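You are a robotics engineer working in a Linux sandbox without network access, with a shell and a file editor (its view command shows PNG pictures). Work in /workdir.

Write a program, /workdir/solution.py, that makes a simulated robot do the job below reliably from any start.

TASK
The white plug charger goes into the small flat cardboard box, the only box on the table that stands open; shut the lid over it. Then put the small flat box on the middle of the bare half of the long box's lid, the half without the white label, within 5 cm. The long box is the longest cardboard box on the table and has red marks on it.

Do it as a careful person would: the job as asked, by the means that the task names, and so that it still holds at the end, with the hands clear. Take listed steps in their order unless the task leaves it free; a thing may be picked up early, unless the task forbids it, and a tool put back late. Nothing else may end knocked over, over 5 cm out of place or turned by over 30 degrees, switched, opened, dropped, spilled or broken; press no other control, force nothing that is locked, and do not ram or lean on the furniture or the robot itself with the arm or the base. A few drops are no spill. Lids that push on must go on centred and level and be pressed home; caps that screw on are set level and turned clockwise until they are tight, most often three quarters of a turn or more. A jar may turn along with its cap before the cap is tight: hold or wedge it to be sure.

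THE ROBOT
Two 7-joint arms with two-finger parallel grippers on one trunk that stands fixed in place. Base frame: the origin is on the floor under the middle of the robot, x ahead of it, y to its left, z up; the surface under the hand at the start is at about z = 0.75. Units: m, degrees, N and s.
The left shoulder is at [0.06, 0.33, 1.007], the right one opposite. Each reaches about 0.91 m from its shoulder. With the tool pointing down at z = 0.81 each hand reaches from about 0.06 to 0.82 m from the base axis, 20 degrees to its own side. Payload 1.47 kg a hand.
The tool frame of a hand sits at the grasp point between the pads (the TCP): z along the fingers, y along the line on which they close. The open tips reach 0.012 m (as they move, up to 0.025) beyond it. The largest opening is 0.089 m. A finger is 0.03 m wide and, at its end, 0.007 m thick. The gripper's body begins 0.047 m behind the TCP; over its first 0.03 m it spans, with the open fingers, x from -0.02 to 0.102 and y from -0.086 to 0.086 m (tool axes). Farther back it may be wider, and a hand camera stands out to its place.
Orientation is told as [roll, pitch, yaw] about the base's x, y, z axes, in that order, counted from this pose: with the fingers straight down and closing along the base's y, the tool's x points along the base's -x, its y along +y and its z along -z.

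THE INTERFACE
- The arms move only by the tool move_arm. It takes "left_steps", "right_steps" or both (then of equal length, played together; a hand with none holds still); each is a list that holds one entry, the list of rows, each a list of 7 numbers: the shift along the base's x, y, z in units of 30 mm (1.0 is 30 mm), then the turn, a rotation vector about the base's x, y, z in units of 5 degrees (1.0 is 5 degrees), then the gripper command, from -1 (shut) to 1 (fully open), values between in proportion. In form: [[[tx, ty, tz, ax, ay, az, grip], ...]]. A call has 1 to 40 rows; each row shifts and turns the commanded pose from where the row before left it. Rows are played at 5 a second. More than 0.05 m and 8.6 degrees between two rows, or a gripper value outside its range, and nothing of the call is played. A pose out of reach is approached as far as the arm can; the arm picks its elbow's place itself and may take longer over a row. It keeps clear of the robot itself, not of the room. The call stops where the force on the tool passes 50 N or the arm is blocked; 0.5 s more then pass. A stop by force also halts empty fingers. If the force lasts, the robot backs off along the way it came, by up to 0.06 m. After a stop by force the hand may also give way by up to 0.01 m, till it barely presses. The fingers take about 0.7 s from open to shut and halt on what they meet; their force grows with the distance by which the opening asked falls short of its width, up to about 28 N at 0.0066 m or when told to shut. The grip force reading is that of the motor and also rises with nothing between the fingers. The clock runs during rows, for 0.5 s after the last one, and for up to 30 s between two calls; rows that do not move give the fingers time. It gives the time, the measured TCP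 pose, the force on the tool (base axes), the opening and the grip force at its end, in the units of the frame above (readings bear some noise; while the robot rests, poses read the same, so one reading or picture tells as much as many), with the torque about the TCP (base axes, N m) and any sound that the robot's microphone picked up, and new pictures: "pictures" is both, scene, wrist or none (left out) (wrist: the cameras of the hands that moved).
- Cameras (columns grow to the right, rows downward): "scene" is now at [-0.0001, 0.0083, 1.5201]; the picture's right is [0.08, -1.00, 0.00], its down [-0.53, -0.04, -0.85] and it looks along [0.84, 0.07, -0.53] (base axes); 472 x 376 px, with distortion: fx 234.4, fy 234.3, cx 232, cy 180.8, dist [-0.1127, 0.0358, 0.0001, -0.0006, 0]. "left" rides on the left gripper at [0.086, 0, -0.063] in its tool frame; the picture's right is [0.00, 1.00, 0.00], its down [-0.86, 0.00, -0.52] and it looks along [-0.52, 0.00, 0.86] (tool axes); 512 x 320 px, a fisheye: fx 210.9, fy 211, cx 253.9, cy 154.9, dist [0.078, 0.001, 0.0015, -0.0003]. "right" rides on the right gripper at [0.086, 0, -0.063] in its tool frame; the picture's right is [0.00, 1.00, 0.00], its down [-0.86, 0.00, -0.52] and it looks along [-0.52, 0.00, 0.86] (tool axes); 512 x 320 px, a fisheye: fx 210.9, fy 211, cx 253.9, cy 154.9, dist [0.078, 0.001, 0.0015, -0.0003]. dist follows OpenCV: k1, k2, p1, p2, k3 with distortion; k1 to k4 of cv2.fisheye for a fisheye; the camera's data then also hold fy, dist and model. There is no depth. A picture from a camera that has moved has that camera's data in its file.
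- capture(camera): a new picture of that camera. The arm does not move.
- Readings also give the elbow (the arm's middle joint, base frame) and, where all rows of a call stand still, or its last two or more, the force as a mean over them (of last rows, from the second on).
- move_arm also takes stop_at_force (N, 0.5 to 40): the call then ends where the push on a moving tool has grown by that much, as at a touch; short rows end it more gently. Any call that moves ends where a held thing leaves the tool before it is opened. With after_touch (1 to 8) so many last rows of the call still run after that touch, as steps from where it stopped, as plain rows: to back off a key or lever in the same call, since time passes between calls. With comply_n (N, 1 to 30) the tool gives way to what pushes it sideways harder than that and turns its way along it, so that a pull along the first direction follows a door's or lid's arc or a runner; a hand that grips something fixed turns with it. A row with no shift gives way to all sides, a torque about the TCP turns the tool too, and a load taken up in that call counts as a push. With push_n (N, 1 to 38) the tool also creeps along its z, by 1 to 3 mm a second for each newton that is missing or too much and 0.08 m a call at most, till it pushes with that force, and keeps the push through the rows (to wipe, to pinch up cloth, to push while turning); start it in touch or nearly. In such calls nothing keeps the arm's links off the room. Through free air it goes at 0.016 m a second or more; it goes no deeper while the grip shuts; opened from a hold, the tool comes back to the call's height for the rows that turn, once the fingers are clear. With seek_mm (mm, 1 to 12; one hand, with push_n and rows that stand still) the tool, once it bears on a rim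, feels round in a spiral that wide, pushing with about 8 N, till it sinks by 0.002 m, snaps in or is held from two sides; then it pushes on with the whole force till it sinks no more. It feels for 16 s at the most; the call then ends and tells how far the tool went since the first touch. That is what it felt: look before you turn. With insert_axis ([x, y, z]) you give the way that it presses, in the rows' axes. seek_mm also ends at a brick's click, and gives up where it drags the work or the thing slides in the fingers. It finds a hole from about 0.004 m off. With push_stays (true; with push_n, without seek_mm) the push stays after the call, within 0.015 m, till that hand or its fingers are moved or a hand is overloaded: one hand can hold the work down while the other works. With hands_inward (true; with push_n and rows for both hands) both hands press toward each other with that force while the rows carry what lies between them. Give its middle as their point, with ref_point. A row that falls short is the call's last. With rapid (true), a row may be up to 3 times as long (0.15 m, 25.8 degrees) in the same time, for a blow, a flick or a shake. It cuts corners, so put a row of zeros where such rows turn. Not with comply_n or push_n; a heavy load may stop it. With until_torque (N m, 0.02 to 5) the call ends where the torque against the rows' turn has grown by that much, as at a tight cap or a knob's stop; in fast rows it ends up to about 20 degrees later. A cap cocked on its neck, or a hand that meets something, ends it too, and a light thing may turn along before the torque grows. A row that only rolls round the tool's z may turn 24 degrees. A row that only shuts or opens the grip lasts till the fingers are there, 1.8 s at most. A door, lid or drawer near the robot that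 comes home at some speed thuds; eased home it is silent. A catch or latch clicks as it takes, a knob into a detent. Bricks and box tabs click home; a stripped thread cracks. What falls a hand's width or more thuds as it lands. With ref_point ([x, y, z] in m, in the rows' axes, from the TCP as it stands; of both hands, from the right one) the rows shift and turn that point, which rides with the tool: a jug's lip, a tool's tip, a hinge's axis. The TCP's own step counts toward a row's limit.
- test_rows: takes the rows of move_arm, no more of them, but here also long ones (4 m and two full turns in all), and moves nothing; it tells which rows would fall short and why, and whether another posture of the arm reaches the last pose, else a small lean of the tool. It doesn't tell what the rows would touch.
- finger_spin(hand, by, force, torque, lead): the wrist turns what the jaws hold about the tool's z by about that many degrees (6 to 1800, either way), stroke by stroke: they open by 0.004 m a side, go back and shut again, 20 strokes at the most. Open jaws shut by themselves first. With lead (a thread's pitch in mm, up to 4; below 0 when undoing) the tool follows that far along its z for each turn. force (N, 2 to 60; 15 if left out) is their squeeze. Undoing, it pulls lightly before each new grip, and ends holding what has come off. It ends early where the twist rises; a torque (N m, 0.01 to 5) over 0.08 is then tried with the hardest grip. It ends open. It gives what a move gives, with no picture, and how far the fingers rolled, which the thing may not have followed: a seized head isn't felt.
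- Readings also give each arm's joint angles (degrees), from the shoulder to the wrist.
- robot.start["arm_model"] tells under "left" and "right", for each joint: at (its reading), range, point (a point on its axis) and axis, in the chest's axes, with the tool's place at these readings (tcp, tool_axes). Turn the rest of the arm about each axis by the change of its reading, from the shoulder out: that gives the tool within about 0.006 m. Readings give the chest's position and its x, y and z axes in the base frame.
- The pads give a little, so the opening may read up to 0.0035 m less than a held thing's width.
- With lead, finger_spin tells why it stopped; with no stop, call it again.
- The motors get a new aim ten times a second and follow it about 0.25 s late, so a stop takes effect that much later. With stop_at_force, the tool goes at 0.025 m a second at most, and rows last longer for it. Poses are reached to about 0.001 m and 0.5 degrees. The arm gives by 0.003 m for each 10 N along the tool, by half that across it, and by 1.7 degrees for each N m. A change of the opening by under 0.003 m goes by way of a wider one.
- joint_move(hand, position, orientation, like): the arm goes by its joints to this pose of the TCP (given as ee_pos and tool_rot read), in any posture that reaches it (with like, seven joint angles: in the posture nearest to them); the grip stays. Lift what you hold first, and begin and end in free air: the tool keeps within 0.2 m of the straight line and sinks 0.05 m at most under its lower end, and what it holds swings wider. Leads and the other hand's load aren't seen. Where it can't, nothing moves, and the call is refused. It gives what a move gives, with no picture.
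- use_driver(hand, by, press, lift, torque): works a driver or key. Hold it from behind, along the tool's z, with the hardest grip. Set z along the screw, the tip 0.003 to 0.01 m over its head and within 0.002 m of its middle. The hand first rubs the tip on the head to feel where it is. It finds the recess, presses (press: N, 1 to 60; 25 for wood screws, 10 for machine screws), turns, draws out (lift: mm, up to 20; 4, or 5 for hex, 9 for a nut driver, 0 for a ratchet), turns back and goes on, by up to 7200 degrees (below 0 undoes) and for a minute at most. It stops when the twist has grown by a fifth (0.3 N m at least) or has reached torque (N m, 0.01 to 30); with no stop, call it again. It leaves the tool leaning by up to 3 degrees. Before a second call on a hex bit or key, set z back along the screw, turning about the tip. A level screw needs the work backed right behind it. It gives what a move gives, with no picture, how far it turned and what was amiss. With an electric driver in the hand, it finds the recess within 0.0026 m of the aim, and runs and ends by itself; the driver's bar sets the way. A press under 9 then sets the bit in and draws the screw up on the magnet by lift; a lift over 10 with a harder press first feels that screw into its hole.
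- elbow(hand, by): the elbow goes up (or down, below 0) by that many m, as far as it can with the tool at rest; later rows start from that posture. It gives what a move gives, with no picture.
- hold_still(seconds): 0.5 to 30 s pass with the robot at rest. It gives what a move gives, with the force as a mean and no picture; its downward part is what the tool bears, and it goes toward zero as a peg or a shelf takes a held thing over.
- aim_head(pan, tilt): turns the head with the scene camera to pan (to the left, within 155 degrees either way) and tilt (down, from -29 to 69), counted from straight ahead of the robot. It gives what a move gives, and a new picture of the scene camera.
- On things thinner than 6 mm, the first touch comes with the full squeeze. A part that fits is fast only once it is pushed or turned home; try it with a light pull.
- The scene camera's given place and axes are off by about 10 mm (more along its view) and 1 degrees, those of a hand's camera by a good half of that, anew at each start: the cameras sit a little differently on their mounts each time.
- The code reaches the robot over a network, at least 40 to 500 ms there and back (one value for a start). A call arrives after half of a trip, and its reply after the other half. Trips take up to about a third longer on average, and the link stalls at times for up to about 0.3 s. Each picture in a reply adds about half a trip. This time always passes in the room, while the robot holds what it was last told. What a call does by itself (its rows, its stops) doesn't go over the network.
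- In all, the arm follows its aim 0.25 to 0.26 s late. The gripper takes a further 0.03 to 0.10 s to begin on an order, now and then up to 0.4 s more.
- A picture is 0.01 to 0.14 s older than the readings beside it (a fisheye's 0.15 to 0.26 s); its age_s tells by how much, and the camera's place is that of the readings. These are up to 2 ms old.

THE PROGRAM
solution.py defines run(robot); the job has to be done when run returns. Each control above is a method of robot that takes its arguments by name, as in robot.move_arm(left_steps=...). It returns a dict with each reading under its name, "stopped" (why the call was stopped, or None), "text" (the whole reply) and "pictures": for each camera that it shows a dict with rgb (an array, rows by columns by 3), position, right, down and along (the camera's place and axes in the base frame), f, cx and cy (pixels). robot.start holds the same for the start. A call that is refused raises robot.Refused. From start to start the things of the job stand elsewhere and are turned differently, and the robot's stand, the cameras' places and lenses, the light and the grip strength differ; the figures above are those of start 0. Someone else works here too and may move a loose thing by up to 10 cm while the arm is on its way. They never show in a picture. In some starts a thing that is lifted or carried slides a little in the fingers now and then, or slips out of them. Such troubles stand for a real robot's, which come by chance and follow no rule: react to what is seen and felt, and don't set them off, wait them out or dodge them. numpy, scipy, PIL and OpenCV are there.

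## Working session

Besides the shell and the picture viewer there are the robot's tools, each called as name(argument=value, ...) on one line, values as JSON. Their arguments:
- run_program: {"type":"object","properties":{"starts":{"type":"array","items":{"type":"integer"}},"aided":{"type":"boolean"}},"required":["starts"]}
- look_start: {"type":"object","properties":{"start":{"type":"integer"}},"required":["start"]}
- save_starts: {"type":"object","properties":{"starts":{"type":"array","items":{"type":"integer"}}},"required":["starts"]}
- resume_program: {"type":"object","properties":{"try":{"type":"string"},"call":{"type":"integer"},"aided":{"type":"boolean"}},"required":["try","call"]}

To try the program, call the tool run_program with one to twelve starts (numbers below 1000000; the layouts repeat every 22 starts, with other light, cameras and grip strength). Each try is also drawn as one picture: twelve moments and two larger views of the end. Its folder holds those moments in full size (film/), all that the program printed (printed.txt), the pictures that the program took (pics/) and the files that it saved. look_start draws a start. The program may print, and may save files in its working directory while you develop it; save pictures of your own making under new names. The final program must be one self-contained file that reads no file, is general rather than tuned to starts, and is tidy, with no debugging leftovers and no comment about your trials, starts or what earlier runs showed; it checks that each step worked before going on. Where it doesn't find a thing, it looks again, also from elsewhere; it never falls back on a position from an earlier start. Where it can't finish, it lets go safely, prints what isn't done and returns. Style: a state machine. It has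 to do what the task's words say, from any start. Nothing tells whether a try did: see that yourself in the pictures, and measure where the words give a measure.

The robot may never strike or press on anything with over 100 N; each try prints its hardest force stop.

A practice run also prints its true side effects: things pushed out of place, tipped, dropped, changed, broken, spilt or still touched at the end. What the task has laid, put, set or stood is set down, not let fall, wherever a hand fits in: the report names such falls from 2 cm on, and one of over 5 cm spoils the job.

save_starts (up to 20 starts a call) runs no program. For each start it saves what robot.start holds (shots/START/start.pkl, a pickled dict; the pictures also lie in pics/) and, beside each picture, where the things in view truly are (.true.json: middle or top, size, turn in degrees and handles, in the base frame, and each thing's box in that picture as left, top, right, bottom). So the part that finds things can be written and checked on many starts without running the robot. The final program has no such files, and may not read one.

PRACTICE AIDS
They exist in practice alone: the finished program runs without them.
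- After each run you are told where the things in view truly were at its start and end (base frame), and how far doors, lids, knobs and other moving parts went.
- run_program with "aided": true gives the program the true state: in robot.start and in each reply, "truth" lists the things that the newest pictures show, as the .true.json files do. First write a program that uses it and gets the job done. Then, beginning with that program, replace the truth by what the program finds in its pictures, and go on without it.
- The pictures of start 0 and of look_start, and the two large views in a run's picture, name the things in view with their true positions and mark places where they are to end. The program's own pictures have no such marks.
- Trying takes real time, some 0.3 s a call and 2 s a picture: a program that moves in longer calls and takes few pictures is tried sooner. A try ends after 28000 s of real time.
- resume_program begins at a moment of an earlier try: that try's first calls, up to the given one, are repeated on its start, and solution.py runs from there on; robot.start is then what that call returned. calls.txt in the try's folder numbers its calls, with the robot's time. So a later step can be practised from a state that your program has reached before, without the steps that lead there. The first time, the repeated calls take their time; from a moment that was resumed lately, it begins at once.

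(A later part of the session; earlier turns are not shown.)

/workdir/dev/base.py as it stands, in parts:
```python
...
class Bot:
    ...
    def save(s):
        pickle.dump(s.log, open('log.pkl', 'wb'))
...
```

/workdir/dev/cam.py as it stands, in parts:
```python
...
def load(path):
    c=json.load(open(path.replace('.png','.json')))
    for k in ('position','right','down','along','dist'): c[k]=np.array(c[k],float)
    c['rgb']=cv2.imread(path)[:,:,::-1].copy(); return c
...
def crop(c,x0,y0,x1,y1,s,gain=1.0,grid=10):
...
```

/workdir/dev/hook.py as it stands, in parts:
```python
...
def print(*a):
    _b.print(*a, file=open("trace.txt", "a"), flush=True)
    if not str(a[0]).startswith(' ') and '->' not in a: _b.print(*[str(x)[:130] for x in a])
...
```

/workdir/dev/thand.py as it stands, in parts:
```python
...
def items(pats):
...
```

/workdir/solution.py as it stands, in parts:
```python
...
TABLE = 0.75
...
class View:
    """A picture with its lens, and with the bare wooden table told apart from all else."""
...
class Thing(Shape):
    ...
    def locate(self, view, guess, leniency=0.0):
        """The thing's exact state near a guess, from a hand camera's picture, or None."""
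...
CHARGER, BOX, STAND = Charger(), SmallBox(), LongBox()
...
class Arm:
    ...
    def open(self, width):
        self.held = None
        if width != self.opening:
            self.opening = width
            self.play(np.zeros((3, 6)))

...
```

```bash
cd /workdir/dev && cat > packed3.py <<'E'
import sys,glob,json,numpy as np
from PIL import Image, ImageDraw
from scipy import ndimage
tiles=[]
for d in sorted(sum((glob.glob('/workdir/runs/'+p) for p in sys.argv[1:]),[])):
    pics=[p for p in sorted(glob.glob(d+'/pics/*.png')) if 'scene' not in p and json.load(open(p[:-3]+'json'))['position'][2]>0.99]
    def score(p):
        a=np.array(Image.open(p).convert('RGB')).astype(float); b=np.log(ndimage.uniform_filter(a.mean(-1),(15,9))+3)
        return np.minimum(b-np.roll(b,26,1),b-np.roll(b,-26,1))[135:185,235:275].max()
    best=max(pics[2:],key=score)
    im=Image.open(best).convert('RGB').crop((146,60,366,240)); ImageDraw.Draw(im).text((2,2),d[-3:]+' '+best.split('/')[-1],fill=(255,255,0)); tiles.append(np.array(im))
while len(tiles)%8: tiles.append(tiles[0]*0)
Image.fromarray(np.vstack([np.hstack(tiles[i:i+8]) for i in range(0,len(tiles),8)])).save('/tmp/packed.png')
rows=[]
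for d,sel in (('036_start337',None),('037_start344',None)):
    allp=sorted(glob.glob(f'/workdir/runs/{d}/pics/*.png')); k=max(i for i,p in enumerate(allp) if 'scene' in p)
    t=[]
    for p in allp[k-3:k+3]:
        im=Image.open(p).convert('RGB'); im=im.crop((86,0,386,300)) if 'scene' in p else im.crop((106,0,406,300)); ImageDraw.Draw(im).text((2,2),d[-3:]+' '+p.split('/')[-1],fill=(255,255,0)); t.append(np.array(im))
    rows.append(np.hstack(t))
Image.fromarray(np.vstack(rows)).save('/tmp/m.png')
E
python3 packed3.py '036*' '037*'; cat ../runs/03[67]_*/printed.txt | sort | uniq -c; md5sum ../solution.py ../runs/036_start330/solution.py ../runs/037_start351/solution.py
```

```text
      1 FETCH_CHARGER: the charger is no longer in sight
      1 MOVE_BOX: the small box has moved
      5 PACK: the charger has moved
      1 PACK: the right hand shut to 0.000 m and holds the thing badly
      1 SHUT: the small box has moved
      1 STACK: what the left hand held has slipped out
     22 The job is done.
4fd9148111edce8ef39503552de18880  ../solution.py
4fd9148111edce8ef39503552de18880  ../runs/036_start330/solution.py
4fd9148111edce8ef39503552de18880  ../runs/037_start351/solution.py
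```

View /tmp/packed.png

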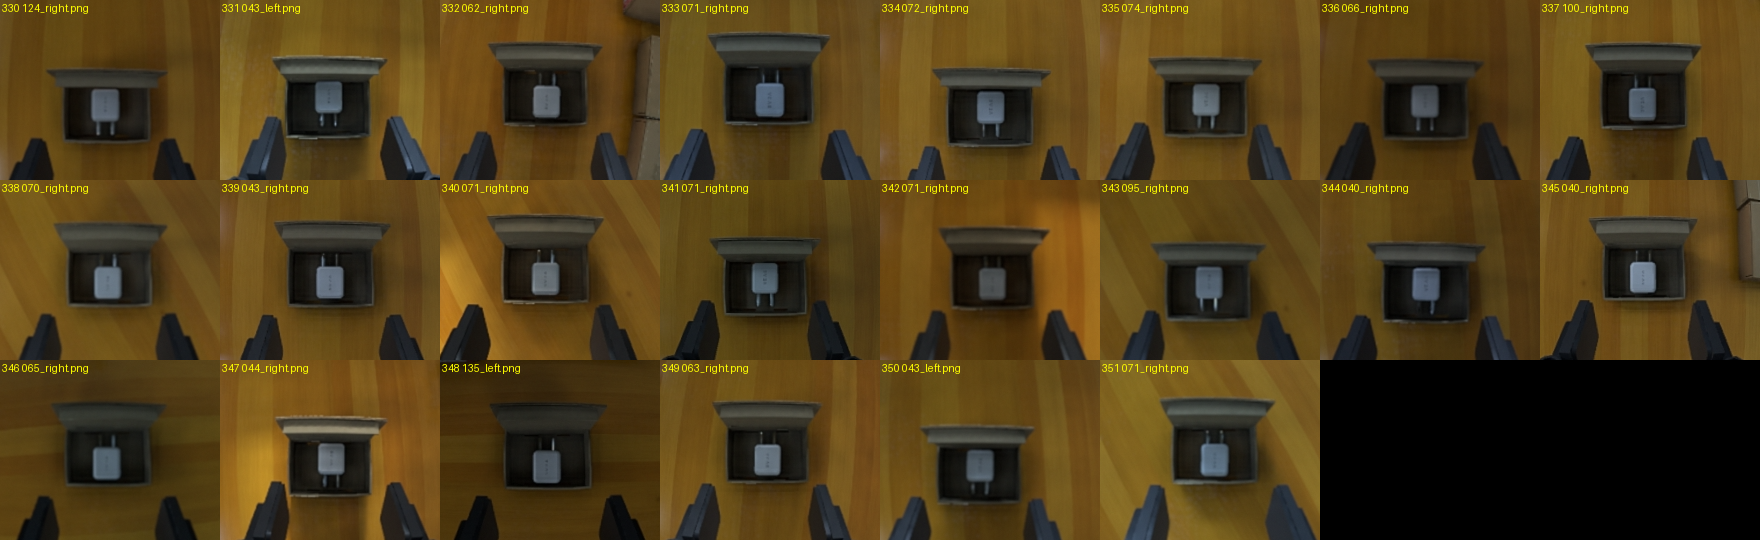

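View /tmp/m.png

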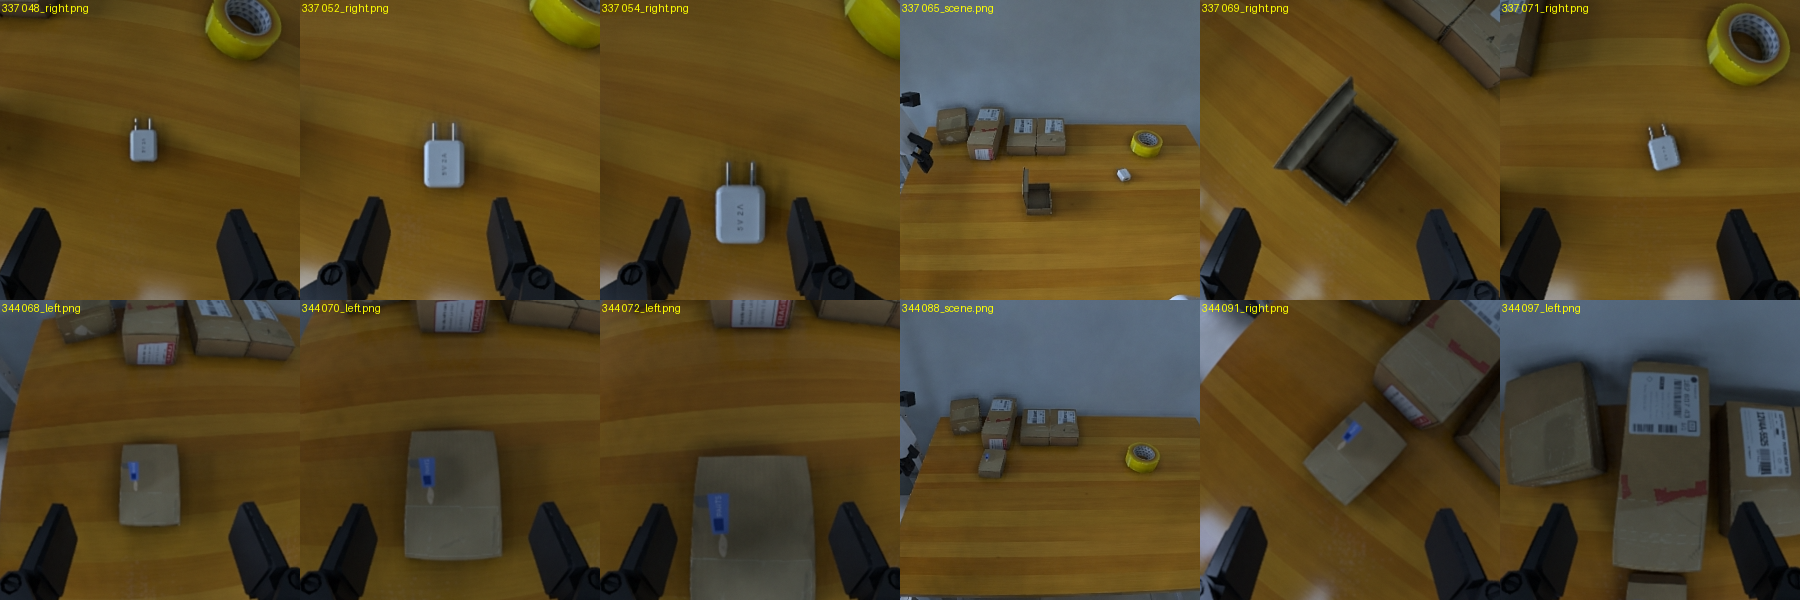

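```bash
cd /workdir && OMP_NUM_THREADS=1 python3 - <<'E'
import json,numpy as np
from PIL import Image
from solution import *
def view(n):
    p=f'runs/036_start337/pics/{n}_right.'; d=json.load(open(p+'json')); d={k:np.array(v) if isinstance(v,list) else v for k,v in d.items()}
    d['rgb']=np.array(Image.open(p+'png').convert('RGB')); return View(d)
for n in ('048','054','071'):
    v=view(n); print(n, CHARGER.locate(v,np.array([*v.position[:2],TABLE,14,0]),0.2).round(3))
E
grep -nE "#|\"\"\"" solution.py | grep -iE "trial|start [0-9]|earlier|run [0-9]|debug|todo"
```

```text
048 [ 0.597 -0.325  0.75  13.534  0.   ]
054 [ 0.597 -0.326  0.75  13.532  0.   ]
071 [ 0.672 -0.311  0.75  14.846  0.   ]
```

View /workdir/runs/037_start344/film.png

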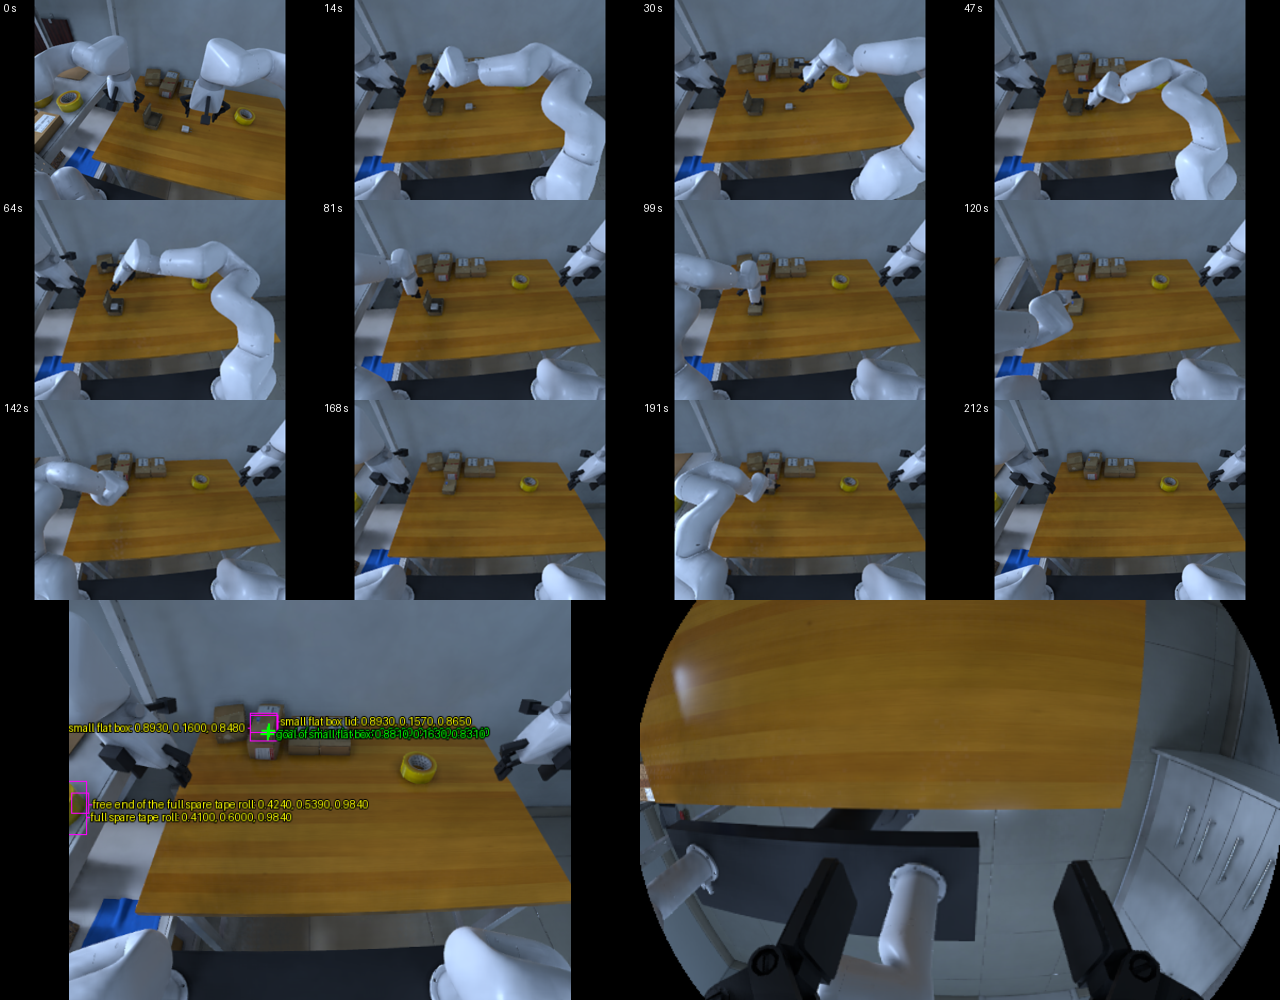

